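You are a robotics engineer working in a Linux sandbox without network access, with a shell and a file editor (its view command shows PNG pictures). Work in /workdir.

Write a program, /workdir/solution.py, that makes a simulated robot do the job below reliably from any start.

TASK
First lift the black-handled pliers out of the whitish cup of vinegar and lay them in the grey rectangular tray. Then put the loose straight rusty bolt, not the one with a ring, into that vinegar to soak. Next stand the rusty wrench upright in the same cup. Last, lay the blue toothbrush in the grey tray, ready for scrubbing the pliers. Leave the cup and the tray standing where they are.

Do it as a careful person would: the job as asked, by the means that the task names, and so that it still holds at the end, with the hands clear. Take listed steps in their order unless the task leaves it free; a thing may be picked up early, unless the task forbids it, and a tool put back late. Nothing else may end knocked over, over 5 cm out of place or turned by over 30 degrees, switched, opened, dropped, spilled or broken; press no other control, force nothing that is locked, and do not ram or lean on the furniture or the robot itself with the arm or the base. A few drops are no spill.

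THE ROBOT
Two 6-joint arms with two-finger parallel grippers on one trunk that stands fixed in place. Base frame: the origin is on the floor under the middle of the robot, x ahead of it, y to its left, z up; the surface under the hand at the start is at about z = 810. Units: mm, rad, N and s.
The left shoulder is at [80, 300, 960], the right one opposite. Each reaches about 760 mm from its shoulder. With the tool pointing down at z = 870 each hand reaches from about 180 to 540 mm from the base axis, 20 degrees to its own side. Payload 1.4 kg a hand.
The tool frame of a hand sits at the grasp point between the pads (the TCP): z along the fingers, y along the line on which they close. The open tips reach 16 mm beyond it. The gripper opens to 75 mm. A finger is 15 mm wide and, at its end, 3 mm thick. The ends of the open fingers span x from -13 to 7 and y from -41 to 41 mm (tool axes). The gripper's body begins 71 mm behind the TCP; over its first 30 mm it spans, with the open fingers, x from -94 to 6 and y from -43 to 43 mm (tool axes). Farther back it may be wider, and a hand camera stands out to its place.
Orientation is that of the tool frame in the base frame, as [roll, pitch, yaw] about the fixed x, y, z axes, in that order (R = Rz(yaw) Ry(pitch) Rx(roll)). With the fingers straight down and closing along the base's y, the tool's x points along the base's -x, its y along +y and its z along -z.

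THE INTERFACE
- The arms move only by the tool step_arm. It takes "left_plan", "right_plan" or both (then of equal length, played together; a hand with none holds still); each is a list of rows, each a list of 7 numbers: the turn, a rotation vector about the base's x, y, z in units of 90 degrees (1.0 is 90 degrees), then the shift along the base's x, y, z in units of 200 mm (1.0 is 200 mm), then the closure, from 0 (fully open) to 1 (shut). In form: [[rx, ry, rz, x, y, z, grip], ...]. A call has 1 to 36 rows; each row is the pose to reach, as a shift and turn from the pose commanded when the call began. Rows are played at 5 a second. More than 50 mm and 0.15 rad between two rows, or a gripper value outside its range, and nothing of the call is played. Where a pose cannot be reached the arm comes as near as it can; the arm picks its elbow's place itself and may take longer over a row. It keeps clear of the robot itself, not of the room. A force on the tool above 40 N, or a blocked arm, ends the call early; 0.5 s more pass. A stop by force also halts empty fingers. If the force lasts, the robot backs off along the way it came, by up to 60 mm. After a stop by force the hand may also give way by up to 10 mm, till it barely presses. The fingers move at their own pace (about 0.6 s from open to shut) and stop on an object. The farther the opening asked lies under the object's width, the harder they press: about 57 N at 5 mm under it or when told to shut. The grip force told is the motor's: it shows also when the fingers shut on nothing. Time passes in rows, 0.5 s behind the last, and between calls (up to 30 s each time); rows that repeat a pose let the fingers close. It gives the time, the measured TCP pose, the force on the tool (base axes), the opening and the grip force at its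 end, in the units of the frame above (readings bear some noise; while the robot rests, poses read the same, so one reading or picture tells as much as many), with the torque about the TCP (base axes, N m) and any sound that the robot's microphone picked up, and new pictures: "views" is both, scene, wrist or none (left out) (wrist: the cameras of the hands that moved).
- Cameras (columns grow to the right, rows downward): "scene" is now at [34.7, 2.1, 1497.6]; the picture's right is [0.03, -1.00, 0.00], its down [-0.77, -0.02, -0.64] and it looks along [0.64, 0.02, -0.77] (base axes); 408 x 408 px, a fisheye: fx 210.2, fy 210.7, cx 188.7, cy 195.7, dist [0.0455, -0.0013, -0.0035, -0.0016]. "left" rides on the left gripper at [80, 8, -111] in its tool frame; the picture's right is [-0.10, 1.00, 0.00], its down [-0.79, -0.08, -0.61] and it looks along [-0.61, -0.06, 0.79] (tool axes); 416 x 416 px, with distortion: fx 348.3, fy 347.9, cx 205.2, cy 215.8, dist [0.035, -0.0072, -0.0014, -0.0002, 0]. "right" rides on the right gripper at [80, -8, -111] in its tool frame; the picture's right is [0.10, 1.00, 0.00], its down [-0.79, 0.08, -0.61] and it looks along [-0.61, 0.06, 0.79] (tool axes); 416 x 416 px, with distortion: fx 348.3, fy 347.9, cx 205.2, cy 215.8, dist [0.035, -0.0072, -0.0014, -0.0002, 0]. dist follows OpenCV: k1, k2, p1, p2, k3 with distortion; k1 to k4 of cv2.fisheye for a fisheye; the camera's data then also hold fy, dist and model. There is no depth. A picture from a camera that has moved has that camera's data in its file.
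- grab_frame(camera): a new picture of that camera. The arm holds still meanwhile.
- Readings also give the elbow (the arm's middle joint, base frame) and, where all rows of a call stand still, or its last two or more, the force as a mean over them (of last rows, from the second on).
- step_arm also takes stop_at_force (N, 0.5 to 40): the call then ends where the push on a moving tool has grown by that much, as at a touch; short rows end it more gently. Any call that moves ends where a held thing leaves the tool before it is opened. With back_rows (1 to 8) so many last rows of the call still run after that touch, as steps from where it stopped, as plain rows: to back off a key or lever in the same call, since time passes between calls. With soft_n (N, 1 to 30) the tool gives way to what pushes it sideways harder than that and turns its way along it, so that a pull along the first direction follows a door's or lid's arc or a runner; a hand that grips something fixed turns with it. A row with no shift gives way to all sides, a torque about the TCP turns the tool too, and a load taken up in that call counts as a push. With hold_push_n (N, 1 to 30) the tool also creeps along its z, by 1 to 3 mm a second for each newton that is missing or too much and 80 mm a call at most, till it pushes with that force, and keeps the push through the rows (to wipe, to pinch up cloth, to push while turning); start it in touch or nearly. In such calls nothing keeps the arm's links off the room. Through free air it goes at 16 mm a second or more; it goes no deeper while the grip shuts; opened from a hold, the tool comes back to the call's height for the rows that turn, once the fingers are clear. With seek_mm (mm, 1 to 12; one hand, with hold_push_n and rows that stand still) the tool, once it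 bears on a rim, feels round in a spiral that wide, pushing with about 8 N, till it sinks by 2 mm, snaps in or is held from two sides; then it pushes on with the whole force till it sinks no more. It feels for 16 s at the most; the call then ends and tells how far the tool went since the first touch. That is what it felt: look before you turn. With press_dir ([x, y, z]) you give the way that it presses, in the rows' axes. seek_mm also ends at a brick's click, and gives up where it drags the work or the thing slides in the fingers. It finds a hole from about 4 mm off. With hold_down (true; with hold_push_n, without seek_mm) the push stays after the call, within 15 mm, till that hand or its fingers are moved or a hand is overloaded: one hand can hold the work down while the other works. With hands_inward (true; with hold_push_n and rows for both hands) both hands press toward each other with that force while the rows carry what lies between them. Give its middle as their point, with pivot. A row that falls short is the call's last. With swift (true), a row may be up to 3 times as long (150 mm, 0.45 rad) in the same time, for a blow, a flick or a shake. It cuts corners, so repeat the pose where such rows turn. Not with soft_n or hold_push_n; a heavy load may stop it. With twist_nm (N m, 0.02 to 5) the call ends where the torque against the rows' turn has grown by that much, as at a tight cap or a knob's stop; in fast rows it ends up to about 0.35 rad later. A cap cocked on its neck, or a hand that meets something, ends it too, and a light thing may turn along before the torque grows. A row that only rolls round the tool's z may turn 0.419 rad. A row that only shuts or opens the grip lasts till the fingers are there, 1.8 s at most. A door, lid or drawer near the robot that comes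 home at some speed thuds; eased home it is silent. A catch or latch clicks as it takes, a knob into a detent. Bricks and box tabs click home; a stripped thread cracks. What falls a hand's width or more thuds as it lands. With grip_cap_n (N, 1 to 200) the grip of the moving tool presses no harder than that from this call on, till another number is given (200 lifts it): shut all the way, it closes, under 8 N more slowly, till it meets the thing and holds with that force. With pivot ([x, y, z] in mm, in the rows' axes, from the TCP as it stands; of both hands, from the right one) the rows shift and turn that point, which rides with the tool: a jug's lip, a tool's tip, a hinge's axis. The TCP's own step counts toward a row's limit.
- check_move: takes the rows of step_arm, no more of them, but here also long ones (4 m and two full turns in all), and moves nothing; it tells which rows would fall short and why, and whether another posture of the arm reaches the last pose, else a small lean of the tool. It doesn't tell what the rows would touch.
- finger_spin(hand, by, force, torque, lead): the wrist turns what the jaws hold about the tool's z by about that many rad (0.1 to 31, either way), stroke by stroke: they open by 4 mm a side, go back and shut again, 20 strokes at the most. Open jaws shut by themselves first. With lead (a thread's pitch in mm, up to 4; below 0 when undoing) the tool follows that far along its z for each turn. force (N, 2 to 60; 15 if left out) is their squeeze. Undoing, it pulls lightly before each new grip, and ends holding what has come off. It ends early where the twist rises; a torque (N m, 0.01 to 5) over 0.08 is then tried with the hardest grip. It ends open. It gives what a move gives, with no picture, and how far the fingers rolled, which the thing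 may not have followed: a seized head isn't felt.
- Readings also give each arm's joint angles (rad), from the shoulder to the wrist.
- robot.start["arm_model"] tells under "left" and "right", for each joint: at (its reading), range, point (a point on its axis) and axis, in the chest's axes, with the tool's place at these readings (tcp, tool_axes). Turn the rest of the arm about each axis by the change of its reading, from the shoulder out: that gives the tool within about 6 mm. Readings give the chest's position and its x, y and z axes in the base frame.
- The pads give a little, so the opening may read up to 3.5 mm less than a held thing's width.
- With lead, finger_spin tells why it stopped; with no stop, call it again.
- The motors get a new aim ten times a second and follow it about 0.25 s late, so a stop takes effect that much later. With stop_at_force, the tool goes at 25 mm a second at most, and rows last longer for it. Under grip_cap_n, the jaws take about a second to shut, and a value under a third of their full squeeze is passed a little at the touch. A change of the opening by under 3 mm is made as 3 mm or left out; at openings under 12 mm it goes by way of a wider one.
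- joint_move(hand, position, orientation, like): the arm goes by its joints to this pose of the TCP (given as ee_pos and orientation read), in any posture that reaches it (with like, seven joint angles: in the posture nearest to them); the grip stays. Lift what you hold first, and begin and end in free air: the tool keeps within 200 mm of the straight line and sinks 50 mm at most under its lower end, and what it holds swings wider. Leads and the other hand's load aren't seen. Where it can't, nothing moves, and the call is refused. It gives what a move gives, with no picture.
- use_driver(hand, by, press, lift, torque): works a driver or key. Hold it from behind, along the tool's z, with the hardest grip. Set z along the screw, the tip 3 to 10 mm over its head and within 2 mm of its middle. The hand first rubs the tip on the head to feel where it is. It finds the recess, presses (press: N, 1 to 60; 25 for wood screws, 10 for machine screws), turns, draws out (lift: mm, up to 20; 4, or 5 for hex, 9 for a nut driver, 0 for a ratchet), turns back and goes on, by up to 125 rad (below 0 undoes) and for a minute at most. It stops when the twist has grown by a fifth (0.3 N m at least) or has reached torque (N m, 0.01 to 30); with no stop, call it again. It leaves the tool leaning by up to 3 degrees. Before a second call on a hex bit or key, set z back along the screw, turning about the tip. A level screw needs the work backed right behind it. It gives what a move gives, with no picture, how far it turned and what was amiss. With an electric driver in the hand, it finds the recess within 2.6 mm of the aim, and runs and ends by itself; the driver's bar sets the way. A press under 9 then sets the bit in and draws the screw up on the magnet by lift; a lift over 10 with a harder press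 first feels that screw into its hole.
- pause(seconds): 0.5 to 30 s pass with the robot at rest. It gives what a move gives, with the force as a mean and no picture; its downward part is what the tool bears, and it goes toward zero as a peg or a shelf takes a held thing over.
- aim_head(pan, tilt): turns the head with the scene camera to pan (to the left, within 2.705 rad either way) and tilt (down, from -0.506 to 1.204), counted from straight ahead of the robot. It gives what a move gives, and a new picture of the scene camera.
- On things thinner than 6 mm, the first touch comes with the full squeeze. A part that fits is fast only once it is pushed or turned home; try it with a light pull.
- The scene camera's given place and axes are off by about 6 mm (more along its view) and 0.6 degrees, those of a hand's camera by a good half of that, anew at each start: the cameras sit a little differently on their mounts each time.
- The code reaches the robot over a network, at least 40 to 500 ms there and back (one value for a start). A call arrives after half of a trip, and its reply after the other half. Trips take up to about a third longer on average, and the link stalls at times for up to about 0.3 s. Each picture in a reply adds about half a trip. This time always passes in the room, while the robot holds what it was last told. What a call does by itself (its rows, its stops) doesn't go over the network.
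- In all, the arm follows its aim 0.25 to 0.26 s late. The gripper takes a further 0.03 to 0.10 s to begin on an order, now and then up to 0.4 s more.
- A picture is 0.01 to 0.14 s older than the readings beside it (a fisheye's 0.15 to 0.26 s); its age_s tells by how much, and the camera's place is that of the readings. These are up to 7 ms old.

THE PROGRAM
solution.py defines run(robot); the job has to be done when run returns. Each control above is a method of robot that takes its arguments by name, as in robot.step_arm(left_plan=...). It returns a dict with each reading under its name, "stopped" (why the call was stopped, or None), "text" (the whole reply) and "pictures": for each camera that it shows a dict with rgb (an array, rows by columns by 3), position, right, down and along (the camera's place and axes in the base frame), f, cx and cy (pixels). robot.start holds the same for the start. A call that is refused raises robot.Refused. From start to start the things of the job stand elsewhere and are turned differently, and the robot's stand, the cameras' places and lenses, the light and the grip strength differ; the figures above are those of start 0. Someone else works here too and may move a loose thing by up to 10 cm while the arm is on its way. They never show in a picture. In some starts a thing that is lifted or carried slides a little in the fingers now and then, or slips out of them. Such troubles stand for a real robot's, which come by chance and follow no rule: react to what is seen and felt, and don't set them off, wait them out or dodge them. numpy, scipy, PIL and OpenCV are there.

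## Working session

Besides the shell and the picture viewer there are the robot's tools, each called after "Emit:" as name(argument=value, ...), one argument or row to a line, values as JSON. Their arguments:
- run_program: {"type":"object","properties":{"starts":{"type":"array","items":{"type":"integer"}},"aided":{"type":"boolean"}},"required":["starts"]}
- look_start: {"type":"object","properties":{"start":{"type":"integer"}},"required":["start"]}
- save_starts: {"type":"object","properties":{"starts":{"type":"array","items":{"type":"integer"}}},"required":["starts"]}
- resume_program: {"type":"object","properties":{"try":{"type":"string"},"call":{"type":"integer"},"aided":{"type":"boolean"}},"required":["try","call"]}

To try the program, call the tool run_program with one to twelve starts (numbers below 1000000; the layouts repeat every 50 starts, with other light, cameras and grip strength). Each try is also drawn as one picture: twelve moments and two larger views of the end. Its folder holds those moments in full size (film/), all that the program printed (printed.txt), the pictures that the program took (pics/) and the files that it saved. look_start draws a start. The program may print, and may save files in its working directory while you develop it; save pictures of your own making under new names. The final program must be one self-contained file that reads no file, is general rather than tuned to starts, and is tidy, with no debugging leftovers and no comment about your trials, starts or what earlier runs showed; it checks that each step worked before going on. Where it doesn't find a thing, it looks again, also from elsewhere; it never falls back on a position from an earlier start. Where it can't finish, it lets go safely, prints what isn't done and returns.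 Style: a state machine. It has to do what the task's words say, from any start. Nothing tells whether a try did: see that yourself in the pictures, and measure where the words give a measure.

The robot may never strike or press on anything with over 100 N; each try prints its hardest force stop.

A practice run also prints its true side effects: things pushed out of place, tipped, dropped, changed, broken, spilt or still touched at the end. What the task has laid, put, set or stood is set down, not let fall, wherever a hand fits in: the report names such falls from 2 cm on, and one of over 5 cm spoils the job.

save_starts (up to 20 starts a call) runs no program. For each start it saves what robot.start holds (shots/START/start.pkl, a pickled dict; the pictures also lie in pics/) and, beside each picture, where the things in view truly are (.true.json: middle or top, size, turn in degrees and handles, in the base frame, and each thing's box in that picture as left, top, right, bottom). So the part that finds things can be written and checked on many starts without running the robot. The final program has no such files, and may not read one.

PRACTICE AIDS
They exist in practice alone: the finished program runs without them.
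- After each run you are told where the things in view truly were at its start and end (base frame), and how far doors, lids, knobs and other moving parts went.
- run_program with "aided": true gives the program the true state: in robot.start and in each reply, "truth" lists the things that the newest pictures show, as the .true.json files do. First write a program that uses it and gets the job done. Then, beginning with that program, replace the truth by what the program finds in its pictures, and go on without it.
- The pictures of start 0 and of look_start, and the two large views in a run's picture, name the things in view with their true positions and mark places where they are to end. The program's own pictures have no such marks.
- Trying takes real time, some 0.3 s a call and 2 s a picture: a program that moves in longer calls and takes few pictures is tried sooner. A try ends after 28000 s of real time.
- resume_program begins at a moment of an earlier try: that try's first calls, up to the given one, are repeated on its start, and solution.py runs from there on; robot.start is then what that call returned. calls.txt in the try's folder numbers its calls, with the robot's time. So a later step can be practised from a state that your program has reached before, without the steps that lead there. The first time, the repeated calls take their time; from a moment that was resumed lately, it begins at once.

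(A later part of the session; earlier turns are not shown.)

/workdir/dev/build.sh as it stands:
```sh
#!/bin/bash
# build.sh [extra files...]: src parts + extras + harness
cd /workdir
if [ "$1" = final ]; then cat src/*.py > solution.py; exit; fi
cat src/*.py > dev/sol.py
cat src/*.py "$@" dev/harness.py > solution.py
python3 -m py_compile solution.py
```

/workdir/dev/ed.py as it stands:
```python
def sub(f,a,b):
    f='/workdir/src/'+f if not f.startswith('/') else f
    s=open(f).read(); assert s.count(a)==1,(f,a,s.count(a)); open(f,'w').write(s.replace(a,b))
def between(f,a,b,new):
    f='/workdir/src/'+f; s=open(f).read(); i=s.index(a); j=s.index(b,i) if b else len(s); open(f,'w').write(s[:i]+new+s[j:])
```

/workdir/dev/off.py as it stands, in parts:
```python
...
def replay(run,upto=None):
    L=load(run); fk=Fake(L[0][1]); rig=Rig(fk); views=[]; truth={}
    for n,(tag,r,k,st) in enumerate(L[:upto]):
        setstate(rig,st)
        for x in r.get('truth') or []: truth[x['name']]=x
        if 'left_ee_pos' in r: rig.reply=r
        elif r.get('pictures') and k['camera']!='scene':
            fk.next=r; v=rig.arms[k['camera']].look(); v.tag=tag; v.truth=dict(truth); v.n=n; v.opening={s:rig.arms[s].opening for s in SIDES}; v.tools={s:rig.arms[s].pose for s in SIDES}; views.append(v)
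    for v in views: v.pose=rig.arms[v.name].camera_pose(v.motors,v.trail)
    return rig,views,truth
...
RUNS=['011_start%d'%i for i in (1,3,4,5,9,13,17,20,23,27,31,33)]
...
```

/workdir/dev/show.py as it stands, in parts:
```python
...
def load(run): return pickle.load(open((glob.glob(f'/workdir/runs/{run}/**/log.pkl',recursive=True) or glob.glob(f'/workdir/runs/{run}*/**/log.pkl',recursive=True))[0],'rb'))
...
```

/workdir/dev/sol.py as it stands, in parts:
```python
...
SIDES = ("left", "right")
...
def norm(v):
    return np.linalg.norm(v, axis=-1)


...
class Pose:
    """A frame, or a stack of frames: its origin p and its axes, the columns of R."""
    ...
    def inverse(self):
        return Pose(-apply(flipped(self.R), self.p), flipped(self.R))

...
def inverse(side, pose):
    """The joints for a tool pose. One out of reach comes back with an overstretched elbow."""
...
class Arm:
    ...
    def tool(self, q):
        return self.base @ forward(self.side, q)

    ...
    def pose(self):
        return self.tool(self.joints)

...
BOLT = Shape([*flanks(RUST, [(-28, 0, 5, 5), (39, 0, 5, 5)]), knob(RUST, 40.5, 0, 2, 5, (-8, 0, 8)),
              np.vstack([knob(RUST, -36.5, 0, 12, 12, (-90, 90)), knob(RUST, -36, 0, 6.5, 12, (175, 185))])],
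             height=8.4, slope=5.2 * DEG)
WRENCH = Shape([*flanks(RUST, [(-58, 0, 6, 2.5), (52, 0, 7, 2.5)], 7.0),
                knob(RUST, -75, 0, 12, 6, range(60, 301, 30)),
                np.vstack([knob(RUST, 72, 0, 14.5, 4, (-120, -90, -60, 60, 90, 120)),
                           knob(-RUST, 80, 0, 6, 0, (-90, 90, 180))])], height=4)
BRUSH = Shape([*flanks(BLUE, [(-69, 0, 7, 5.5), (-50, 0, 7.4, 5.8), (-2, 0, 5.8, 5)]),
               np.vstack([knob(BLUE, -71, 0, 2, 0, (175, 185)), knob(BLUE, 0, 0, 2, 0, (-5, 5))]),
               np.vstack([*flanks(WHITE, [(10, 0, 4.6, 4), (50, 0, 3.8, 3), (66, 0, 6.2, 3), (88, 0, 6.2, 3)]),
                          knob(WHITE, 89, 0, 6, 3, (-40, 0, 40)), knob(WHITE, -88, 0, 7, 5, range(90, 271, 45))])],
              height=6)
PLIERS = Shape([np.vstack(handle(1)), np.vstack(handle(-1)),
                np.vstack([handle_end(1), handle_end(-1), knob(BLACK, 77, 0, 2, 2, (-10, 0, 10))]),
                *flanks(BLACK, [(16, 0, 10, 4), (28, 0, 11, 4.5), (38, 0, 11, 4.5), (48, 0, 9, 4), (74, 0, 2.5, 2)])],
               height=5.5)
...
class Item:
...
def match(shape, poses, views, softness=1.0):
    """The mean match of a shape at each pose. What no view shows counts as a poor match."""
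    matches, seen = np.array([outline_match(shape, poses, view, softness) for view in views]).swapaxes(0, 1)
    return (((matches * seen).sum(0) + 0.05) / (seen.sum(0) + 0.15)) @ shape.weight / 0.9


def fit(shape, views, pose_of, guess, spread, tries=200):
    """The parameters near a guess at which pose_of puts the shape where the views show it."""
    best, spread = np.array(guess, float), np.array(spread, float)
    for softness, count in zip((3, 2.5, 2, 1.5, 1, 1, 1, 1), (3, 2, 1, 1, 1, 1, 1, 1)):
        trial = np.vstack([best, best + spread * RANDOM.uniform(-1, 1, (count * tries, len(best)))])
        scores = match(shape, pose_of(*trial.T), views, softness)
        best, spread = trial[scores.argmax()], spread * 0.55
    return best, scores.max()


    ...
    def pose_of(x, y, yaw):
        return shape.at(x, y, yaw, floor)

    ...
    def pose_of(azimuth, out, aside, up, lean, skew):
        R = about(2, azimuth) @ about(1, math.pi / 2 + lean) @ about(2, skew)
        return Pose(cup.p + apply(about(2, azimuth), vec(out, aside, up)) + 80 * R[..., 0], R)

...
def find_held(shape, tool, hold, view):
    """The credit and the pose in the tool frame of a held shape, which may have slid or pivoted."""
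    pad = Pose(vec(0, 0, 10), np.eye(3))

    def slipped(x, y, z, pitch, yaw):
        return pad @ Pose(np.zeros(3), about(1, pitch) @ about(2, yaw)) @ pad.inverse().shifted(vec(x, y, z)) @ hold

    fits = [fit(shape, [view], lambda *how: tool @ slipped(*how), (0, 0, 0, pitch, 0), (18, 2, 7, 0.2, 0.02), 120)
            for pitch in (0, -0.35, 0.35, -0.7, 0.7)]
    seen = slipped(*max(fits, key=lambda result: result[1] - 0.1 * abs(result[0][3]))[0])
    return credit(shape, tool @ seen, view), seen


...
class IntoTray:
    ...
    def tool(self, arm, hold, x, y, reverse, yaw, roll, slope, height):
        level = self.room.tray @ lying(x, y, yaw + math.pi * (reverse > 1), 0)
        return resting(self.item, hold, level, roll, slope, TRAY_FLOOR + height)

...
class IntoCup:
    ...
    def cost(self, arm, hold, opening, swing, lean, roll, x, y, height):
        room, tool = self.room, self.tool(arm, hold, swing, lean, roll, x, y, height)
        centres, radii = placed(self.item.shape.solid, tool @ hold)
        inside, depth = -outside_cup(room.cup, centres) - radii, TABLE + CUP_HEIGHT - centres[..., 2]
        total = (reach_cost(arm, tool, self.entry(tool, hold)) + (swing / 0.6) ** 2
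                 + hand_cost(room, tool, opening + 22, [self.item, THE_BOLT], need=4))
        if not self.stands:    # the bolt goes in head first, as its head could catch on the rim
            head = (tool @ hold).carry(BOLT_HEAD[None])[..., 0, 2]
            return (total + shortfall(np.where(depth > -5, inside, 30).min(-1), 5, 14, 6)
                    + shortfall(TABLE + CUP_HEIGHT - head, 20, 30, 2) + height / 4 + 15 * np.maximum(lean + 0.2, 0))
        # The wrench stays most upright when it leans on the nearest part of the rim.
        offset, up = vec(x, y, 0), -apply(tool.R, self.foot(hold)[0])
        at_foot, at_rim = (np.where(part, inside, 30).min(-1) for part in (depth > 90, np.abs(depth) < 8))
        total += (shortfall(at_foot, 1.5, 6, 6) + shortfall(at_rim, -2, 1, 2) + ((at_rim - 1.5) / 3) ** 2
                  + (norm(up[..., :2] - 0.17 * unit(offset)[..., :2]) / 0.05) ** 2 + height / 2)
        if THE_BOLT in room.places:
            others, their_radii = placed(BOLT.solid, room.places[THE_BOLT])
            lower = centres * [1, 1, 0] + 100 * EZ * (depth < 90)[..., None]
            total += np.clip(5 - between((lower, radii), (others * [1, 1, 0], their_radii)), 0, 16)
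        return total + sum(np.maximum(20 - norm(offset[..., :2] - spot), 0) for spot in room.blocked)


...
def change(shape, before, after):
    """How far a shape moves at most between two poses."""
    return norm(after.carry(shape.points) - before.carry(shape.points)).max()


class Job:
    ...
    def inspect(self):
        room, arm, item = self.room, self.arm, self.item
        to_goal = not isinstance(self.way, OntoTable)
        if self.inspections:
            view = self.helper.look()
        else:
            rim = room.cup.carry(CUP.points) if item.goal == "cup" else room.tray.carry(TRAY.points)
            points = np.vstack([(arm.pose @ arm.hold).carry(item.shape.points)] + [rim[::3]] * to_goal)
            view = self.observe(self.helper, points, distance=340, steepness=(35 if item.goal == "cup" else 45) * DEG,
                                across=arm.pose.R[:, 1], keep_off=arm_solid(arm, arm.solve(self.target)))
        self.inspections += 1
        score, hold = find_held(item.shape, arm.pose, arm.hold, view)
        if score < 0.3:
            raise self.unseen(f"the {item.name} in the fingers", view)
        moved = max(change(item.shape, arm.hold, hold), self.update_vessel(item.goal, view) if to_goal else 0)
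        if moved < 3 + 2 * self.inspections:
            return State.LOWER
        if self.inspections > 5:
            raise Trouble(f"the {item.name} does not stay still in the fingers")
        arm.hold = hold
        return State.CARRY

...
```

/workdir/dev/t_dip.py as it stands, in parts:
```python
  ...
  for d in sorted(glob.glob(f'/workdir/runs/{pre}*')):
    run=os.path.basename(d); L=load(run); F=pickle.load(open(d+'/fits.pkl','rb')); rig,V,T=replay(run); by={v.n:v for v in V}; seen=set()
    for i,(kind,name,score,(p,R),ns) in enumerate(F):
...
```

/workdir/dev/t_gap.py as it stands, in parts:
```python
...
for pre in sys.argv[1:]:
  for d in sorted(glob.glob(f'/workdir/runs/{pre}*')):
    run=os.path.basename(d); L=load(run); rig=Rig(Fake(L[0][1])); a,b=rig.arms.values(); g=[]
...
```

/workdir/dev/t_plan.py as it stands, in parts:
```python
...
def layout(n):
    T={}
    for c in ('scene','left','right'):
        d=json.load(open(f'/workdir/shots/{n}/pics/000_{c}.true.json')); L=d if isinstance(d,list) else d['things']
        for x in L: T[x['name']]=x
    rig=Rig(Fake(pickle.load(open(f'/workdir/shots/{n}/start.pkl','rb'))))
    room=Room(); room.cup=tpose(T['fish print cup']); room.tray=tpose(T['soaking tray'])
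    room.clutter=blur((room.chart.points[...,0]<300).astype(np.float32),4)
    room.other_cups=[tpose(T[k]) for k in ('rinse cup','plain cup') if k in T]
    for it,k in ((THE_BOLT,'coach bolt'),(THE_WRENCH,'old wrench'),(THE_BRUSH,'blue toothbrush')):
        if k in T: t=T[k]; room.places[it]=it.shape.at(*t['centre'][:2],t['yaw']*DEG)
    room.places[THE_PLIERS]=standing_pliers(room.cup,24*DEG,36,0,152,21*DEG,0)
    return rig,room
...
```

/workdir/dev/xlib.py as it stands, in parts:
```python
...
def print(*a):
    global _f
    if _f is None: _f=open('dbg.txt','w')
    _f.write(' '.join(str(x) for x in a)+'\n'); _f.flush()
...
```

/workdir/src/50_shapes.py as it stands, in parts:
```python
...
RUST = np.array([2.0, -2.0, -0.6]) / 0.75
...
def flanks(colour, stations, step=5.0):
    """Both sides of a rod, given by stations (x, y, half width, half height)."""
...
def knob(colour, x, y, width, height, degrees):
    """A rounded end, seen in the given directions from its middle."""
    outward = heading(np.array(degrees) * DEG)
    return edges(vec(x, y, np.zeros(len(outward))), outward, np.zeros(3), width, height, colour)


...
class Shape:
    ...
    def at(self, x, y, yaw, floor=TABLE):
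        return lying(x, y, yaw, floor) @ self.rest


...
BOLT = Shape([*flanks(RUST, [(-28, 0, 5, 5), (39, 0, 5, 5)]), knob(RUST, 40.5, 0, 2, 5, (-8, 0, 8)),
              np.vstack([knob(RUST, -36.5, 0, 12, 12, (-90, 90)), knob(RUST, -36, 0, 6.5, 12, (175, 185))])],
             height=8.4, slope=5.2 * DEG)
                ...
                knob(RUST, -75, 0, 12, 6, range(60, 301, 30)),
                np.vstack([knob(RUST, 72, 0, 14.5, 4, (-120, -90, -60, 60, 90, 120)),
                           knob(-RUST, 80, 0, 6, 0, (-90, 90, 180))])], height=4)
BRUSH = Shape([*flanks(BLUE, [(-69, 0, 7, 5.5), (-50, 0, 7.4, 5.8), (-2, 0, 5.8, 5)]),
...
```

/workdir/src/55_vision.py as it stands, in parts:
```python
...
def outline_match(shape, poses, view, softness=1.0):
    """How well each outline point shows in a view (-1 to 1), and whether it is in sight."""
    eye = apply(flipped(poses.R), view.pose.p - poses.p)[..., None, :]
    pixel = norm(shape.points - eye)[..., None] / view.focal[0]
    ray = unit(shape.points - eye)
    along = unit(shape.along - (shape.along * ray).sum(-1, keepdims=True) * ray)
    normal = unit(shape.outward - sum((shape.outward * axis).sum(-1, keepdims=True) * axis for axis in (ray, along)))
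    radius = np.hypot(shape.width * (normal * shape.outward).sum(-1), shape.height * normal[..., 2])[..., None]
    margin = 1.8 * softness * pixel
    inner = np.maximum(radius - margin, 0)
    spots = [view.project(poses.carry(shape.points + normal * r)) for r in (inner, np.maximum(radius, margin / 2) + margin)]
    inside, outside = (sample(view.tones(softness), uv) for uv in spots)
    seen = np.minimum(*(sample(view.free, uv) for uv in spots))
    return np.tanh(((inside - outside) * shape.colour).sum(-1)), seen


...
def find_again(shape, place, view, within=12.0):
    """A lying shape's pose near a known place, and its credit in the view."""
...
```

View /tmp/s.png

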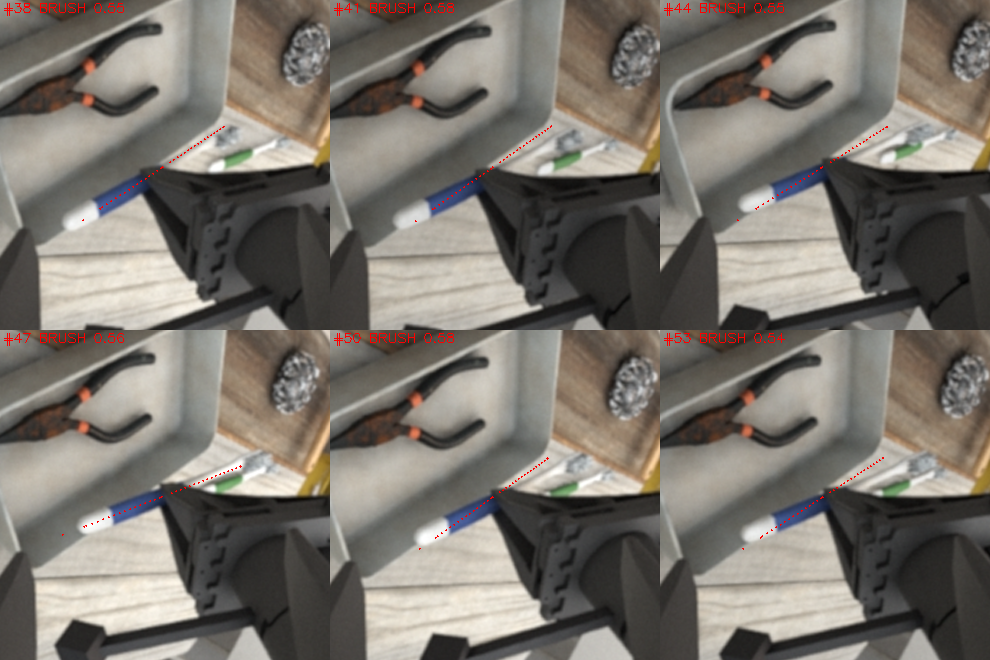

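```bash
cd /workdir/dev && cp sol.py sol_old.py && python - <<'E'
from ed import *
sub('55_vision.py','''def fit(shape, views, pose_of, guess, spread, tries=200):
    """The parameters near a guess at which pose_of puts the shape where the views show it."""''','''def fit(shape, views, pose_of, guess, spread, tries=200, doubt=0.0):
    """The parameters near a guess at which pose_of puts the shape where the views show it, and the match.

    The doubt is what a unit of each parameter has to gain in the match.
    """''')
sub('55_vision.py','''        scores = match(shape, pose_of(*trial.T), views, softness)
''','''        scores = match(shape, pose_of(*trial.T), views, softness) - np.abs(trial * doubt).sum(-1)
''')
sub('55_vision.py','''    fits = [fit(shape, [view], lambda *how: tool @ slipped(*how), (0, 0, 0, pitch, 0), (18, 2, 7, 0.2, 0.02), 120)
            for pitch in (0, -0.35, 0.35, -0.7, 0.7)]
    seen = slipped(*max(fits, key=lambda result: result[1] - 0.1 * abs(result[0][3]))[0])
''','''    searches = [(0, (5, 2, 5, 0.06, 0.02))] + [(pitch, (18, 2, 7, 0.2, 0.02)) for pitch in (0, -0.35, 0.35, -0.7, 0.7)]
    fits = [fit(shape, [view], lambda *how: tool @ slipped(*how), (0, 0, 0, pitch, 0), spread, 120,
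                doubt=(0.004, 0.004, 0.004, 0.3, 0.3)) for pitch, spread in searches]
    seen = slipped(*max(fits, key=lambda result: result[1])[0])
''')
sub('80_job.py','if moved < 3 + 2 * self.inspections:','if moved < (3 if isinstance(self.way, IntoCup) else 6) + 2 * self.inspections:')
sub('70_planning.py','''/ 0.05) ** 2 + height / 2)''','''/ 0.05) ** 2 + height / 2
                  + ((offset * tool.R[..., 1]).sum(-1) / 7) ** 2)''')
E
./build.sh; cat > t_held.py <<'E'
# t_held.py NAME RUNS...: first held fit of each carry against the truth
from off import *
import os
np.set_printoptions(precision=0,suppress=True)
NAME=sys.argv[1]; tn=dict(WRENCH='old wrench',BOLT='coach bolt',BRUSH='blue toothbrush',PLIERS='long-nose pliers')[NAME]
if os.environ.get('X'): exec(os.environ['X'],sol.__dict__)
shape=getattr(sol,NAME); out=[]
for pre in sys.argv[2:]:
  for d in sorted(glob.glob(f'/workdir/runs/{pre}*')):
    run=os.path.basename(d); L=load(run); F=pickle.load(open(d+'/fits.pkl','rb')); rig,V,_=replay(run); by={v.n:v for v in V}; last=-99
    for kind,name,score,(p,R),ns in F:
        if kind!='held' or name!=NAME: continue
        n=ns[0]; first=any(L[m][0]=='pick' for m in range(max(last,0),n)); last=n
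        if not first: continue
        T={}
        for tag,r,k,st in L[:n+1]:
            for x in r.get('truth') or []: T[x['name']]=x
        side=[s for s in SIDES if st[s]['held']][0]; arm=rig.arms[side]
        rig.reply=next(L[m][1] for m in range(n,0,-1) if 'left_ee_pos' in L[m][1]); arm.trail=st[side]['trail']
        hold=Pose(*st[side]['hold']); sc,new=sol.find_held(shape,arm.pose,hold,by[n]); t=T[tn]
        z=lambda P:P.p[2]-t['centre'][2]; a=arm.pose@hold; b=arm.pose@new
        if NAME=='WRENCH' and abs(b.R[2,0])<0.7: continue
        out.append((z(a),p[2]-t['centre'][2],z(b),sc,change(shape,hold,Pose(*(lambda q:(q.p,q.R))(arm.pose.inverse()@Pose(p,R)))),change(shape,hold,new),np.sign(b.R[2,0])))
o=np.array(out)
for s in ((1,-1) if NAME=='WRENCH' else (0,)):
    q=o[o[:,6]==s] if s else o
    print(NAME,s,'z err prior',q[:,0],'\n old',q[:,1],'\n new',q[:,2],'\n score',q[:,3]*100,'\n chg old',q[:,4],'\n chg new',q[:,5])
E
(OMP_NUM_THREADS=1 python t_held.py WRENCH 016 017 019 > /tmp/a.txt 2>&1 & OMP_NUM_THREADS=1 python t_held.py BRUSH 016 017 019 > /tmp/b.txt 2>&1; wait); cat /tmp/a.txt /tmp/b.txt
```

```text
WRENCH 1 z err prior [ -6.  -6. -13.  -0.  -7.  -7.  -8.] 
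 old [-1.  3.  3.  4.  0. -3.  4.] 
 new [-0.  2. -1.  3. -0. -7. -2.] 
 score [61. 61. 60. 59. 80. 53. 70.] 
 chg old [ 9. 32. 84.  5.  8.  5. 14.] 
 chg new [ 9. 31. 85.  4.  8.  2.  8.]
WRENCH -1 z err prior [ 0. -1. -1. -3.  3.  1.  0.  0. -2.  0.] 
 old [ -3.  -3. -11.  -8.  -8. -10.  -1.  -1.  -9.  -7.] 
 new [ -8.  -2.  -1.  -3.  -7. -10.  -1.  -1.  -9.  -7.] 
 score [61. 60. 63. 64. 70. 69. 68. 77. 67. 66.] 
 chg old [ 6. 26. 11.  6. 12. 20.  2.  3. 70.  8.] 
 chg new [ 9. 26.  3.  2. 12. 20.  2.  3. 69.  8.]
BRUSH 0 z err prior [-2. -3. -2. -3. -3. -2. -2. -3. -2. -5. -2. -1. -3. -2. -1. -2.] 
 old [-5. -8.  0. -5. -1. -3. -5. -7. -2. -6. -3. -0. -2. -4. -8. -8.] 
 new [-3. -8. -3. -5. -3. -3. -4. -6. -2. -5. -3. -1. -1. -5. -5. -7.] 
 score [61. 49. 57. 62. 61. 53. 59. 56. 61. 56. 55. 65. 68. 72. 54. 67.] 
 chg old [ 8. 11.  9.  4. 11. 14.  6.  9.  3.  8. 21.  5. 10.  7. 16. 10.] 
 chg new [ 3. 11.  3.  4.  5.  5.  3.  8.  4.  7.  4.  5.  9.  7. 13.  8.]
```

```bash
cd /workdir/dev && cat rect.py | cut -c1-260; grep -h "again WRENCH\|grasp Into" ../runs/016_start4/dbg.txt ../runs/019_start16/dbg.txt | grep -B1 WRENCH; grep -h "lying WRENCH" ../runs/016_start4/dbg.txt ../runs/019_start16/dbg.txt; OMP_NUM_THREADS=1 python rect.py 016_start4 25 $(grep -m1 "lying WRENCH" ../runs/016_start4/dbg.txt | sed 's/ *#\([0-9]*\).*/\1/')
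```

```text
from off import *
def rect(v,pose,sh,half=(95,42),s=6):
    x,y=np.meshgrid(np.arange(-half[0],half[0],1/s),np.arange(-half[1],half[1],1/s))
    P=pose.carry(vec(x,y,0).reshape(-1,3)).reshape(x.shape+(3,))
    im=np.clip(sample(v.rgb,v.project(P))[:,:,::-1],0,255).astype(np.uint8).copy()
    for g in range(-90,91,10):
        if abs(g)<half[0]: cv2.line(im,((g+half[0])*s,0),((g+half[0])*s,im.shape[0]),(0,200,0) if g%50==0 else (200,200,0),1); cv2.putText(im,str(g),((g+half[0])*s+2,10),0,.35,(0,0,255),1)
        if abs(g)<half[1]: cv2.line(im,(0,(g+half[1])*s),(im.shape[1],(g+half[1])*s),(0,200,0) if g==0 else (200,200,0),1)
    for p in sh.points+sh.outward*sh.width[:,None]: cv2.circle(im,(int((p[0]+half[0])*s),int((p[1]+half[1])*s)),2,(0,0,255),-1)
    return im
if __name__=='__main__':
    run=sys.argv[1]; rig,V,T=replay(run); by={v.n:v for v in V}; F=pickle.load(open(f'/workdir/runs/{run}/fits.pkl','rb')); ims=[]
    for a in sys.argv[2:]:
        kind,name,score,(p,R),ns=F[int(a)]; sh=getattr(sol,name)
        ims.append(rect(by[ns[0]],Pose(p,R),sh,(100,40 if name=='PLIERS' else 20)))
    cv2.imwrite('/tmp/s.png',np.vstack(ims))
   grasp IntoCup ('left', 0, array([ 44.3, -15.2,  -0.2]))
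   #25 again WRENCH 0.75 [399.  305.3 814. ] yaw -81 moved [-0.1  2.6  0. ] 1.7
--
   grasp IntoCup ('left', 1, array([-53.7,   4.3,   0.2]))
   #30 again WRENCH 0.87 [378.2 314.4 814. ] yaw 160 moved [ 2.5 -1.2  0. ] -1.1
   #5 lying WRENCH 0.93 [399.1 302.7 814. ] yaw -83 next [0.41, 0.35]
   #6 lying WRENCH 0.83 [375.7 315.6 814. ] yaw 161 next [0.45, 0.37]
```

View /tmp/s.png

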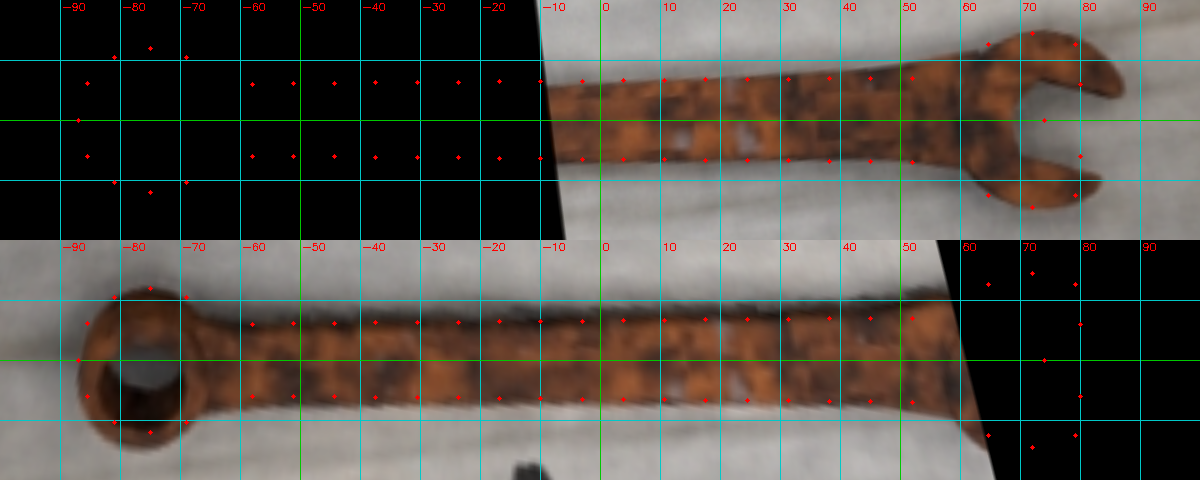

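```bash
cd /workdir/dev && python - <<'E'
from ed import *
sub('55_vision.py','np.hypot(shape.width * (normal * shape.outward).sum(-1), shape.height * normal[..., 2])','np.hypot(shape.width * norm(normal[..., :2]), shape.height * normal[..., 2])')
sub('50_shapes.py','''np.vstack([knob(RUST, -36.5, 0, 12, 12, (-90, 90)), knob(RUST, -36, 0, 6.5, 12, (175, 185))])],''','''np.vstack([*flanks(RUST, [(-37, 0, 12, 12), (-36, 0, 12, 12)]),
                         knob(RUST, -36, 0, 6.5, 12, (172, 177, 183, 188))])],''')
sub('50_shapes.py','''np.vstack([knob(RUST, 72, 0, 14.5, 4, (-120, -90, -60, 60, 90, 120)),
                           knob(-RUST, 80, 0, 6, 0, (-90, 90, 180))])], height=4)''','''np.vstack([knob(RUST, 73, 0, 14.5, 3, (-120, -90, -60, -40, 60, 90, 120)),
                           knob(-RUST, 75, 0, 6.3, 0, (-90, 90, 165, 195))])], height=4)''')
E
./build.sh; (OMP_NUM_THREADS=1 python t_held.py WRENCH 016 017 019 > /tmp/a.txt 2>&1 & OMP_NUM_THREADS=1 python t_held.py BOLT 016 017 019 > /tmp/b.txt 2>&1; wait); cat /tmp/a.txt /tmp/b.txt | grep -v "chg old"
cat > t_again.py <<'E'
# t_again.py RUNS: re-run the lying/again fits with the present code
from off import *
import os,collections
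np.set_printoptions(precision=0,suppress=True,linewidth=200); R=collections.defaultdict(list)
for pre in sys.argv[1:]:
  for d in sorted(glob.glob(f'/workdir/runs/{pre}*')):
    run=os.path.basename(d); F=pickle.load(open(d+'/fits.pkl','rb')); rig,V,_=replay(run); by={v.n:v for v in V}
    for kind,name,score,(p,Rm),ns in F:
        if name in('CUP','TRAY') or kind not in('again','lying') or score<0.55: continue
        sh=getattr(sol,name); P=Pose(p,Rm)
        if kind=='again': sc,Q=find_again(sh,P,by[ns[0]])
        else: b,sc=fit(sh,[by[n] for n in ns],sh.at,(*p[:2],P.yaw),(6,6,8/sh.reach),60); Q=sh.at(*b)
        R[kind,name].append((100*score,100*sc,(P.inverse()@Q).p[0]))
for k,v in R.items(): v=np.array(v); print(k,len(v),'old min/mean',v[:,0].min().round(),v[:,0].mean().round(),'new',v[:,1].min().round(),v[:,1].mean().round(),'dx',np.sort(v[:,2])[[0,len(v)//2,-1]])
E
OMP_NUM_THREADS=1 python t_again.py 017 019
```

```text
WRENCH 1 z err prior [ -6.  -6. -13.  -0.  -7.  -7.  -8.] 
 old [-1.  3.  3.  4.  0. -3.  4.] 
 new [-1. -2. -0.  1.  5. -1.  1.] 
 score [73. 66. 71. 67. 79. 72. 74.] 
 chg new [10. 31. 87.  2. 12.  6. 10.]
WRENCH -1 z err prior [ 0. -1. -1. -3.  3.  1.  0.  0. -2.  0.] 
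 old [ -3.  -3. -11.  -8.  -8. -10.  -1.  -1.  -9.  -7.] 
 new [-0. -2. -0. -2. -1. -3.  0. -0. -2.  1.] 
 score [68. 80. 75. 72. 70. 73. 72. 75. 74. 75.] 
 chg new [ 1. 27.  2.  6.  4. 18.  3.  3. 65.  4.]
BOLT 0 z err prior [-1. -4. -0.  3.  0.  2. -2. -2.  3.  1.  0. -1. -3.  3.  1. -1.  3. -1. -2.] 
 old [-3. -1. -3. -4. -2. -1.  0. -1. -2. -1.  1. -1. -2. -2. -3. -2. -1. -4. -2.] 
 new [-2. -2. -3. -4. -1. -1. -1. -1. -1. -0.  1. -1. -2. -1. -2. -2. -1. -3. -2.] 
 score [83. 89. 88. 81. 84. 81. 81. 88. 86. 84. 85. 76. 85. 83. 84. 86. 75. 76. 82.] 
 chg new [1. 5. 4. 7. 3. 5. 2. 2. 4. 7. 3. 2. 3. 4. 6. 4. 5. 3. 4.]
('lying', 'BOLT') 18 old min/mean 65.0 94.0 new 64.0 94.0 dx [-0. -0.  0.]
('lying', 'WRENCH') 19 old min/mean 77.0 90.0 new 79.0 92.0 dx [-1.  1.  5.]
('lying', 'BRUSH') 23 old min/mean 70.0 81.0 new 68.0 81.0 dx [-6. -0.  4.]
('lying', 'PLIERS') 25 old min/mean 76.0 86.0 new 76.0 86.0 dx [-0.  0.  0.]
('again', 'PLIERS') 15 old min/mean 63.0 73.0 new 64.0 73.0 dx [-2. -0.  2.]
('again', 'BOLT') 13 old min/mean 87.0 91.0 new 87.0 91.0 dx [-0.  0.  0.]
('again', 'WRENCH') 16 old min/mean 72.0 81.0 new 81.0 85.0 dx [-0.  0.  5.]
('again', 'BRUSH') 10 old min/mean 69.0 80.0 new 69.0 80.0 dx [-0. -0.  0.]
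```

```bash
cd /workdir && ls && cat dev/build.sh && wc -l src/*.py && ls runs | tail -30
```

```text
__pycache__
dev
pics
runs
shots
solution.py
src
start0
#!/bin/bash
# build.sh [extra files...]: src parts + extras + harness
cd /workdir
if [ "$1" = final ]; then cat src/*.py > solution.py; exit; fi
cat src/*.py > dev/sol.py
cat src/*.py "$@" dev/harness.py > solution.py
python3 -m py_compile solution.py
    8 src/00_about.py
  199 src/10_geometry.py
   75 src/20_camera.py
   56 src/25_hand.py
  214 src/30_arm.py
  112 src/40_calibration.py
  124 src/50_shapes.py
  188 src/55_vision.py
   99 src/60_room.py
  348 src/70_planning.py
  431 src/80_job.py
 1854 total
014_start3
014_start4
014_start5
014_start8
014_start9
015_start17
015_start2
015_start3
015_start4
015_start8
015_start9
016_start10
016_start17
016_start3
016_start4
016_start6
016_start7
017_start1
017_start11
017_start12
017_start14
017_start15
017_start16
018_start16
019_start1
019_start16
019_start18
019_start19
019_start20
019_start21
```

```bash
cd /workdir && cat src/00_about.py src/80_job.py
```

```text
"""Pliers from the vinegar into the tray, bolt and wrench into the vinegar, toothbrush into the tray.

Both hand cameras sweep the table. Their pictures calibrate the arms and show where everything is,
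by fitting outlines of the things. Each item is then looked at from close by, taken, inspected in
the fingers by the other hand's camera, set down, and looked for again to see that the step worked.
The state machine that does this is the class Job at the end of the file.
"""

# ----------------------------------------------------------------- the job

class State(Enum):
    """The states of the job. Each is handled by the method of its name, which returns the next."""
    SWEEP = auto()      # both hands take pictures of the whole table
    SURVEY = auto()     # find cup, tray and items in them
    CHOOSE = auto()     # tick the current item off, or decide how to take it
    DRAW = auto()       # lift the pliers out of the cup by their handles
    LAY = auto()        # lay them flat, to be taken anew at their joint
    PICK = auto()       # take a lying item
    CARRY = auto()      # bring it over the place where it is to go
    INSPECT = auto()    # see how it sits in the fingers, and where that place is now
    LOWER = auto()      # set it down
    RELEASE = auto()    # let go and withdraw
    SEEK = auto()       # see where the item is now
    RECOVER = auto()    # get clear after trouble
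    GIVE_UP = auto()    # set down what is held and let go
    FINISH = auto()     # park the hands


# Tool poses: x, y towards the arm's own side, z, and tilt and roll in degrees.
SWEEP = ((340, 360, 900, 5, -10), (400, 470, 1020, 15, -10), (400, 260, 1020, 15, 10), (420, 170, 1030, 25, 80),
         (600, 160, 1040, 62, 105), (470, 50, 1030, 30, 0), (400, 100, 1030, 25, -80), (290, 60, 1020, 15, 5))
PARKED = (250, 520, 1020, 15, 0)
MOST_SETBACKS, MOST_PICKS = 10, 12     # per item
SURE_RIM, SURE_IN_CUP = 0.42, 0.5      # matches from which these count as found
FAINT_RIM = 0.22                       # one that confirms a known place, but cannot correct it


def own_side_pose(side, x, y, z, tilt, roll):
    sign = 1 if side == "left" else -1
    point = vec(x, sign * y, z)
    return Pose(point, tool_axes(bearing(side, point), tilt * DEG, sign * roll * DEG))


def change(shape, before, after):
    """How far a shape moves at most between two poses."""
    return norm(after.carry(shape.points) - before.carry(shape.points)).max()


class Job:
    def __init__(self, robot):
        self.rig, self.room = Rig(robot), Room()
        self.arms = list(self.rig.arms.values())
        self.to_do = list(ITEMS)
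        self.setbacks = self.picks = self.sweeps = self.inspections = 0
        self.calibrated = False
        self.views = []
        self.arm = self.way = self.target = None   # who carries the item, how, and to which tool pose
        self.expected = None                       # where the item was last seen or let go
        self.set_down = False                      # whether it was last let go at its goal

    @property
    def item(self):
        return self.to_do[0]

    @property
    def helper(self):
        return self.rig.other(self.arm)

    def run(self):
        state = State.SWEEP
        while state:
            try:
                state = getattr(self, state.name.lower())()
            except Trouble as trouble:
                print(f"Trouble in {state.name}: {trouble}.")
                self.setbacks += 1
                if state in (State.GIVE_UP, State.FINISH):
                    state = State.FINISH if self.setbacks < MOST_SETBACKS + 4 else None
                else:
                    state = State.RECOVER if self.setbacks <= MOST_SETBACKS else State.GIVE_UP
        for item in self.to_do:
            print(f"Not done: the {item.name} into the {item.goal}.")

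    # Moves and looks that several states use.

    def travel(self, arm, pose):
        arm.follow(plan_path(self.room, arm, arm.solve(pose)), "carry" if arm.held else "fast")

    def withdraw(self, arm, wish=35):
        if free_gap(self.room, arm, arm.joints) < 0.7 * wish:
            arm.glide(plan_escape(self.room, arm, wish))

    def park(self, arm):
        pose = own_side_pose(arm.side, *PARKED)
        if norm(arm.pose.p - pose.p) > 30:
            self.withdraw(arm)
            self.travel(arm, pose)

    def free_hand(self, arm):
        """Gets an empty hand clear and open, with the other one out of its way."""
        self.park(self.rig.other(arm))
        self.withdraw(arm)
        if arm.closure:
            arm.grip(FULL_OPENING)

    def observe(self, arm, points, **wishes):
        self.withdraw(arm)
        if arm.closure:
            arm.grip(FULL_OPENING)
        self.travel(arm, plan_view(self.room, arm, points, **wishes))
        return arm.look()

    def close_on(self, width):
        """Shuts the fingers on the item and checks that they hold something of its width."""
        arm = self.arm
        arm.grip(0, rows=6)
        if abs(arm.opening - width + 1.5) > 0.15 * width + 3:
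            raise Trouble(f"the fingers closed to {arm.opening:.0f} mm on the {self.item.name}")
        arm.held, self.set_down = self.item, False
        del self.room.places[self.item]

    def let_go(self):
        """Opens the fingers: a little, or over the cup as far as there is room."""
        room, arm = self.room, self.arm
        if arm.held:
            self.expected = room.places[arm.held] = arm.pose @ arm.hold
        arm.held = None
        arm.relax()
        openings = [arm.opening + 12]
        if outside_cup(room.cup, arm.pose.p) < 0:
            openings += [opening for opening in np.linspace(arm.opening + 22, FULL_OPENING, 5)
                         if opening <= arm.opening + 22 or room.gap(hand_solid(arm.pose, opening), ITEMS) > 3]
        arm.grip(max(openings))

    def unseen(self, what, view):
        """The trouble that a view does not show something. Later views are taken from elsewhere."""
        self.room.poor_viewpoints.append(view.pose.p)
        return Trouble(f"{what} cannot be seen")

    def update_vessel(self, name, view):
        """Corrects the place of the cup or the tray from a view. Returns how far it has moved."""
        shape, before = {"cup": CUP, "tray": TRAY}[name], getattr(self.room, name)
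        score, place = find_again(shape, before, view)
        for rival, elsewhere in find_lying(shape, [view], before.p[:2] - 110, before.p[:2] + 110)[:1]:
            if rival > max(score, SURE_RIM) + 0.1:
                score, place = rival, elsewhere
        if score < FAINT_RIM:
            raise self.unseen(f"the {name}", view)
        if score < SURE_RIM:
            return 0.0
        shift, depth = place.p - before.p, unit((before.p - view.pose.p) * [1, 1, 0])
        if abs(shift @ depth) < 12:
            place = place.shifted(-0.7 * (shift @ depth) * depth)
        if shape is CUP:
            place = Pose(place.p, before.R)
        if norm(shift) > 12:
            outside = outside_cup if shape is CUP else outside_tray
            for item, pose in self.room.places.items():
                if outside(before, pose.p) < 0:
                    self.room.places[item] = place @ before.inverse() @ pose
        setattr(self.room, name, place)
        return change(shape, before, place)

    def spot(self, item, views, low=TABLE_LOW, high=TABLE_HIGH):
        """Notes an item's place if the views show it lying within a rectangle."""
        for score, place in find_lying(item.shape, views, low, high)[:1]:
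            if score > item.sure:
                self.room.places[item] = raised(place, self.room.floor_under(place.p) - TABLE)
                return True
        return False

    def spot_in_cup(self, item, views):
        """Notes an item's place if the views show it in the cup."""
        cup = self.room.cup
        score, place = find_handles(cup, views) if item is THE_PLIERS else find_in_cup(item, cup, views)
        if score < SURE_IN_CUP - 0.1 * self.set_down:
            return False
        self.room.places[item] = place
        return True

    # The states.

    def sweep(self):
        for arm in self.arms:
            self.withdraw(arm, 35 if self.room.cup else 130)
            self.park(arm)
        self.sweeps += 1
        self.views = []
        for arm in self.arms:
            self.free_hand(arm)
            for station in SWEEP:
                variation = RANDOM.uniform(-1, 1, 5) * (20, 30, 0, 4, 10) * (self.sweeps > 1)
                pose = own_side_pose(arm.side, *station + variation)
                if self.sweeps == 1 or free_gap(self.room, arm, arm.solve(pose)) > 20:
                    self.travel(arm, pose)
                    self.views.append(arm.look())
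            self.park(arm)
        if not self.calibrated and calibrate_arms(self.rig, self.views) > 2.5:
            raise Trouble("the pictures of the table do not agree")
        self.calibrated = True
        return State.SURVEY

    def survey(self):
        room, views, self.views = self.room, self.views, []
        cups = [cup for score, cup in find_lying(CUP, views) if score > SURE_RIM]
        if room.cup:
            near = [cup for cup in cups if norm(cup.p - room.cup.p) < 120]
            room.cup = near[0] if near else room.cup
        else:
            handles = [find_handles(cup, clearest(views, CUP, cup, 6))[0] for cup in cups]
            if max(handles, default=0) < SURE_IN_CUP:
                raise Trouble("no cup with pliers in it was found")
            room.cup = cups[np.argmax(handles)]
        room.other_cups = [cup for cup in cups if norm(cup.p - room.cup.p) > 80]
        for score, tray in find_lying(TRAY, views)[:1]:
            room.tray = tray if score > SURE_RIM else room.tray
        room.map_clutter(views)
        for item in self.to_do:
            room.places.pop(item, None)
            if not (item is THE_PLIERS and self.spot_in_cup(item, clearest(views, CUP, room.cup, 6))):
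                self.spot(item, views)
        if not room.tray:
            raise Trouble("the tray was not found")
        if self.item not in room.places and self.set_down:
            print(f"The {self.item.name} is hidden from view: let go in the {self.item.goal}, and nowhere else.")
            room.places[self.item] = self.expected
        if self.item not in room.places:
            raise Trouble(f"the {self.item.name} was not found")
        return State.CHOOSE

    def choose(self):
        room, item = self.room, self.item
        if item not in room.places or not room.tray:
            return State.SWEEP
        self.expected = place = room.places[item]
        if room.in_cup(place) if item.goal == "cup" else self.set_down and room.in_tray(item, place):
            print(f"Done: the {item.name} into the {item.goal}.")
            self.to_do.pop(0)
            self.setbacks = self.picks = 0
            self.expected, self.set_down = None, False
            room.poor_viewpoints.clear()
            return State.CHOOSE if self.to_do else State.FINISH
        self.picks += 1
        if self.picks > MOST_PICKS:
            return State.GIVE_UP
        return State.DRAW if room.in_cup(place) else State.PICK

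    def draw(self):
        room = self.room
        self.arm, how = plan_handle_grasp(room, self.arms)
        arm = self.arm
        self.free_hand(arm)
        tool = handle_grasp(room.places[THE_PLIERS], *how)
        self.travel(arm, raised(backed(tool, 30), 50))
        points = np.vstack([room.cup.carry(CUP.points), room.places[THE_PLIERS].carry(HANDLES.points)])
        side_view = self.observe(self.helper, points, distance=330, steepness=35 * DEG, across=tool.R[:, 1],
                                 keep_off=arm_solid(arm, arm.solve(tool)))
        if self.update_vessel("cup", side_view) > 12:
            return State.CHOOSE
        if not self.spot_in_cup(THE_PLIERS, [side_view, arm.look()]):
            raise self.unseen("the pliers' handles", side_view)
        tool = handle_grasp(room.places[THE_PLIERS], *how)
        arm.glide(raised(tool, 32))
        arm.settle(raised(tool, 32))
        arm.glide(tool)
        arm.settle(tool, within=3, tries=2)
        hold = arm.pose.inverse() @ room.places[THE_PLIERS]
        arm.hold = hold.shifted(-EY * (hold.p + HANDLE_GRIP * hold.R[:, 0]))
        self.close_on(63)
        for _ in range(3):
            arm.glide(plan_escape(room, arm, 45))
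            if lowest(placed(PLIERS.solid, arm.pose @ arm.hold)) > TABLE + CUP_HEIGHT + 15:
                return State.LAY
        raise Trouble("the pliers do not come clear of the cup")

    def lay(self):
        arm = self.arm
        self.park(self.helper)
        arc = plan_laying_arc(self.room, arm)
        self.travel(arm, raised(arc[0], 45))
        arm.settle(raised(arc[0], 45), within=6)
        arm.follow(np.vstack([arm.line(arc[0]), arm.solve(arc)]), "slow")
        arm.settle(arc[-1], within=4, tries=2)
        self.let_go()
        arm.glide(backed(arm.pose, 60))
        return State.SEEK

    def pick(self):
        room, item = self.room, self.item
        ways = (IntoTray if item.goal == "tray" else IntoCup)(room, item), OntoTable(room, item)
        for lean, self.way in itertools.product((item.lean, 45 * DEG), ways):
            if plan := plan_grasp(room, self.arms, item, self.way, lean):
                break
        else:
            raise Trouble(f"no hand can take the {item.name}")
        self.arm, grip, how = plan
        arm, width = self.arm, grip[2]
        self.free_hand(arm)
        self.travel(arm, backed(grasp(item, room.places[item], grip, *how)[0], 75))
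        score, place = find_again(item.shape, room.places[item], arm.look())
        if score < item.sure - 0.1:
            return State.SEEK
        room.places[item] = place
        tool, arm.hold = grasp(item, place, grip, *how)
        arm.grip(width + 22)
        arm.glide(backed(tool, 20))
        arm.settle(backed(tool, 20), within=1.5)
        with suppress(Trouble):    # the fingertips are meant to meet the table
            arm.glide(raised(tool, -6))
        self.close_on(width)
        arm.glide(raised(tool, 50))
        self.inspections = 0
        return State.CARRY

    def carry(self):
        arm = self.arm
        self.target = plan_release(arm, self.way, near=self.target if self.inspections else None)
        if not self.target:
            self.way, self.inspections = OntoTable(self.room, self.item), 0
            self.target = plan_release(arm, self.way)
        if not self.target:
            raise Trouble(f"the {self.item.name} cannot be set down as it is held")
        entry = self.way.entry(self.target, arm.hold)
        needed = joined(*[arm_solid(arm, arm.solve(pose)) for pose in (entry, self.target)])
        if (not self.inspections or norm(entry.R - arm.pose.R).max() > 0.6
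                or between(needed, arm_solid(self.helper, self.helper.joints)) < 55):
            self.park(self.helper)
            self.inspections = 0
        self.travel(arm, entry)
        arm.settle(entry, within=3)
        return State.INSPECT

    def inspect(self):
        room, arm, item = self.room, self.arm, self.item
        to_goal = not isinstance(self.way, OntoTable)
        if self.inspections:
            view = self.helper.look()
        else:
            rim = room.cup.carry(CUP.points) if item.goal == "cup" else room.tray.carry(TRAY.points)
            points = np.vstack([(arm.pose @ arm.hold).carry(item.shape.points)] + [rim[::3]] * to_goal)
            view = self.observe(self.helper, points, distance=340, steepness=(35 if item.goal == "cup" else 45) * DEG,
                                across=arm.pose.R[:, 1], keep_off=arm_solid(arm, arm.solve(self.target)))
        self.inspections += 1
        score, hold = find_held(item.shape, arm.pose, arm.hold, view)
        if score < 0.3:
            raise self.unseen(f"the {item.name} in the fingers", view)
        moved = max(change(item.shape, arm.hold, hold), self.update_vessel(item.goal, view) if to_goal else 0)
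        if moved < (3 if isinstance(self.way, IntoCup) else 6) + 2 * self.inspections:
            return State.LOWER
        if self.inspections > 5:
            raise Trouble(f"the {item.name} does not stay still in the fingers")
        arm.hold = hold
        return State.CARRY

    def lower(self):
        arm, target = self.arm, self.target
        entry = self.way.entry(target, arm.hold)
        for share in np.linspace(0, 1, math.ceil(norm(entry.p - target.p) / 50) + 1)[1:]:
            goal = entry.towards(target, share)
            arm.glide(goal)
            if arm.pose.p[2] - goal.p[2] > 19:
                if isinstance(self.way, IntoCup):
                    foot = target.p + target.R @ self.way.foot(arm.hold)[1]
                    self.room.blocked.append((foot - self.room.cup.p)[:2])
                arm.glide(entry)
                raise Trouble(f"the {self.item.name} does not go down")
        arm.settle(raised(target, 0 if self.item is THE_BOLT else -3), within=2.5, tries=2)
        return State.RELEASE

    def release(self):
        self.let_go()
        self.set_down = not isinstance(self.way, OntoTable)
        self.arm.glide(plan_escape(self.room, self.arm, 40))
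        return State.SEEK

    def seek(self):
        room, item = self.room, self.item
        centre = vec(*self.expected.p[:2], TABLE)
        arms = sorted(self.arms, key=lambda arm: norm(FOOT[arm.side] - centre))
        for arm in self.arms:
            self.withdraw(arm)
        if item is not THE_BRUSH and (norm(centre - room.cup.p) < 100 or item not in room.places):
            views, points = [], room.cup.carry(box_points((-40, -40, 30), (40, 40, 180), 60))
            for arm, steepness in zip(arms * 2, (75, 65, 89, 50)):
                self.free_hand(arm)
                views.append(self.observe(arm, points, steepness=steepness * DEG))
                if len(views) > 1 and self.spot_in_cup(item, views):
                    return State.CHOOSE
        views = []
        for arm, radius in zip((arms[0], *arms), (115, 170, 170)):
            self.free_hand(arm)
            points = centre + radius * heading(np.arange(12) * math.pi / 6)
            views.append(self.observe(arm, points, distance=170 + 1.4 * radius))
            if self.spot(item, views, centre[:2] - radius, centre[:2] + radius):
                if self.set_down and item.goal == "tray":
                    self.update_vessel("tray", views[-1])
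                return State.CHOOSE
        return State.SWEEP

    def recover(self):
        arm = self.arm
        if arm and arm.held and not arm.is_empty:
            self.withdraw(arm)
            if arm.opening > 45:
                return State.LAY
            self.inspections = 0
            if self.setbacks % 3 == 0:
                self.way = OntoTable(self.room, self.item)
            return State.CARRY
        if arm and arm.closure:
            self.let_go()
        return State.SEEK if self.expected else State.SWEEP

    def give_up(self):
        arm = self.arm
        if arm and arm.held and not arm.is_empty:
            self.withdraw(arm)
            if arm.opening > 45:
                self.lay()
                return State.FINISH
            self.park(self.helper)
            way = OntoTable(self.room, self.item)
            height = lowest(arm_solid(arm, arm.joints)) - TABLE
            target = plan_release(arm, way) or raised(arm.pose, -height)
            self.travel(arm, way.entry(target, arm.hold))
            arm.glide(raised(target, -5))
        if arm and arm.closure:
            self.let_go()
        return State.FINISH

    def finish(self):
        for arm in self.arms:
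            if not arm.held:
                self.park(arm)
        return None


def run(robot):
    Job(robot).run()
```

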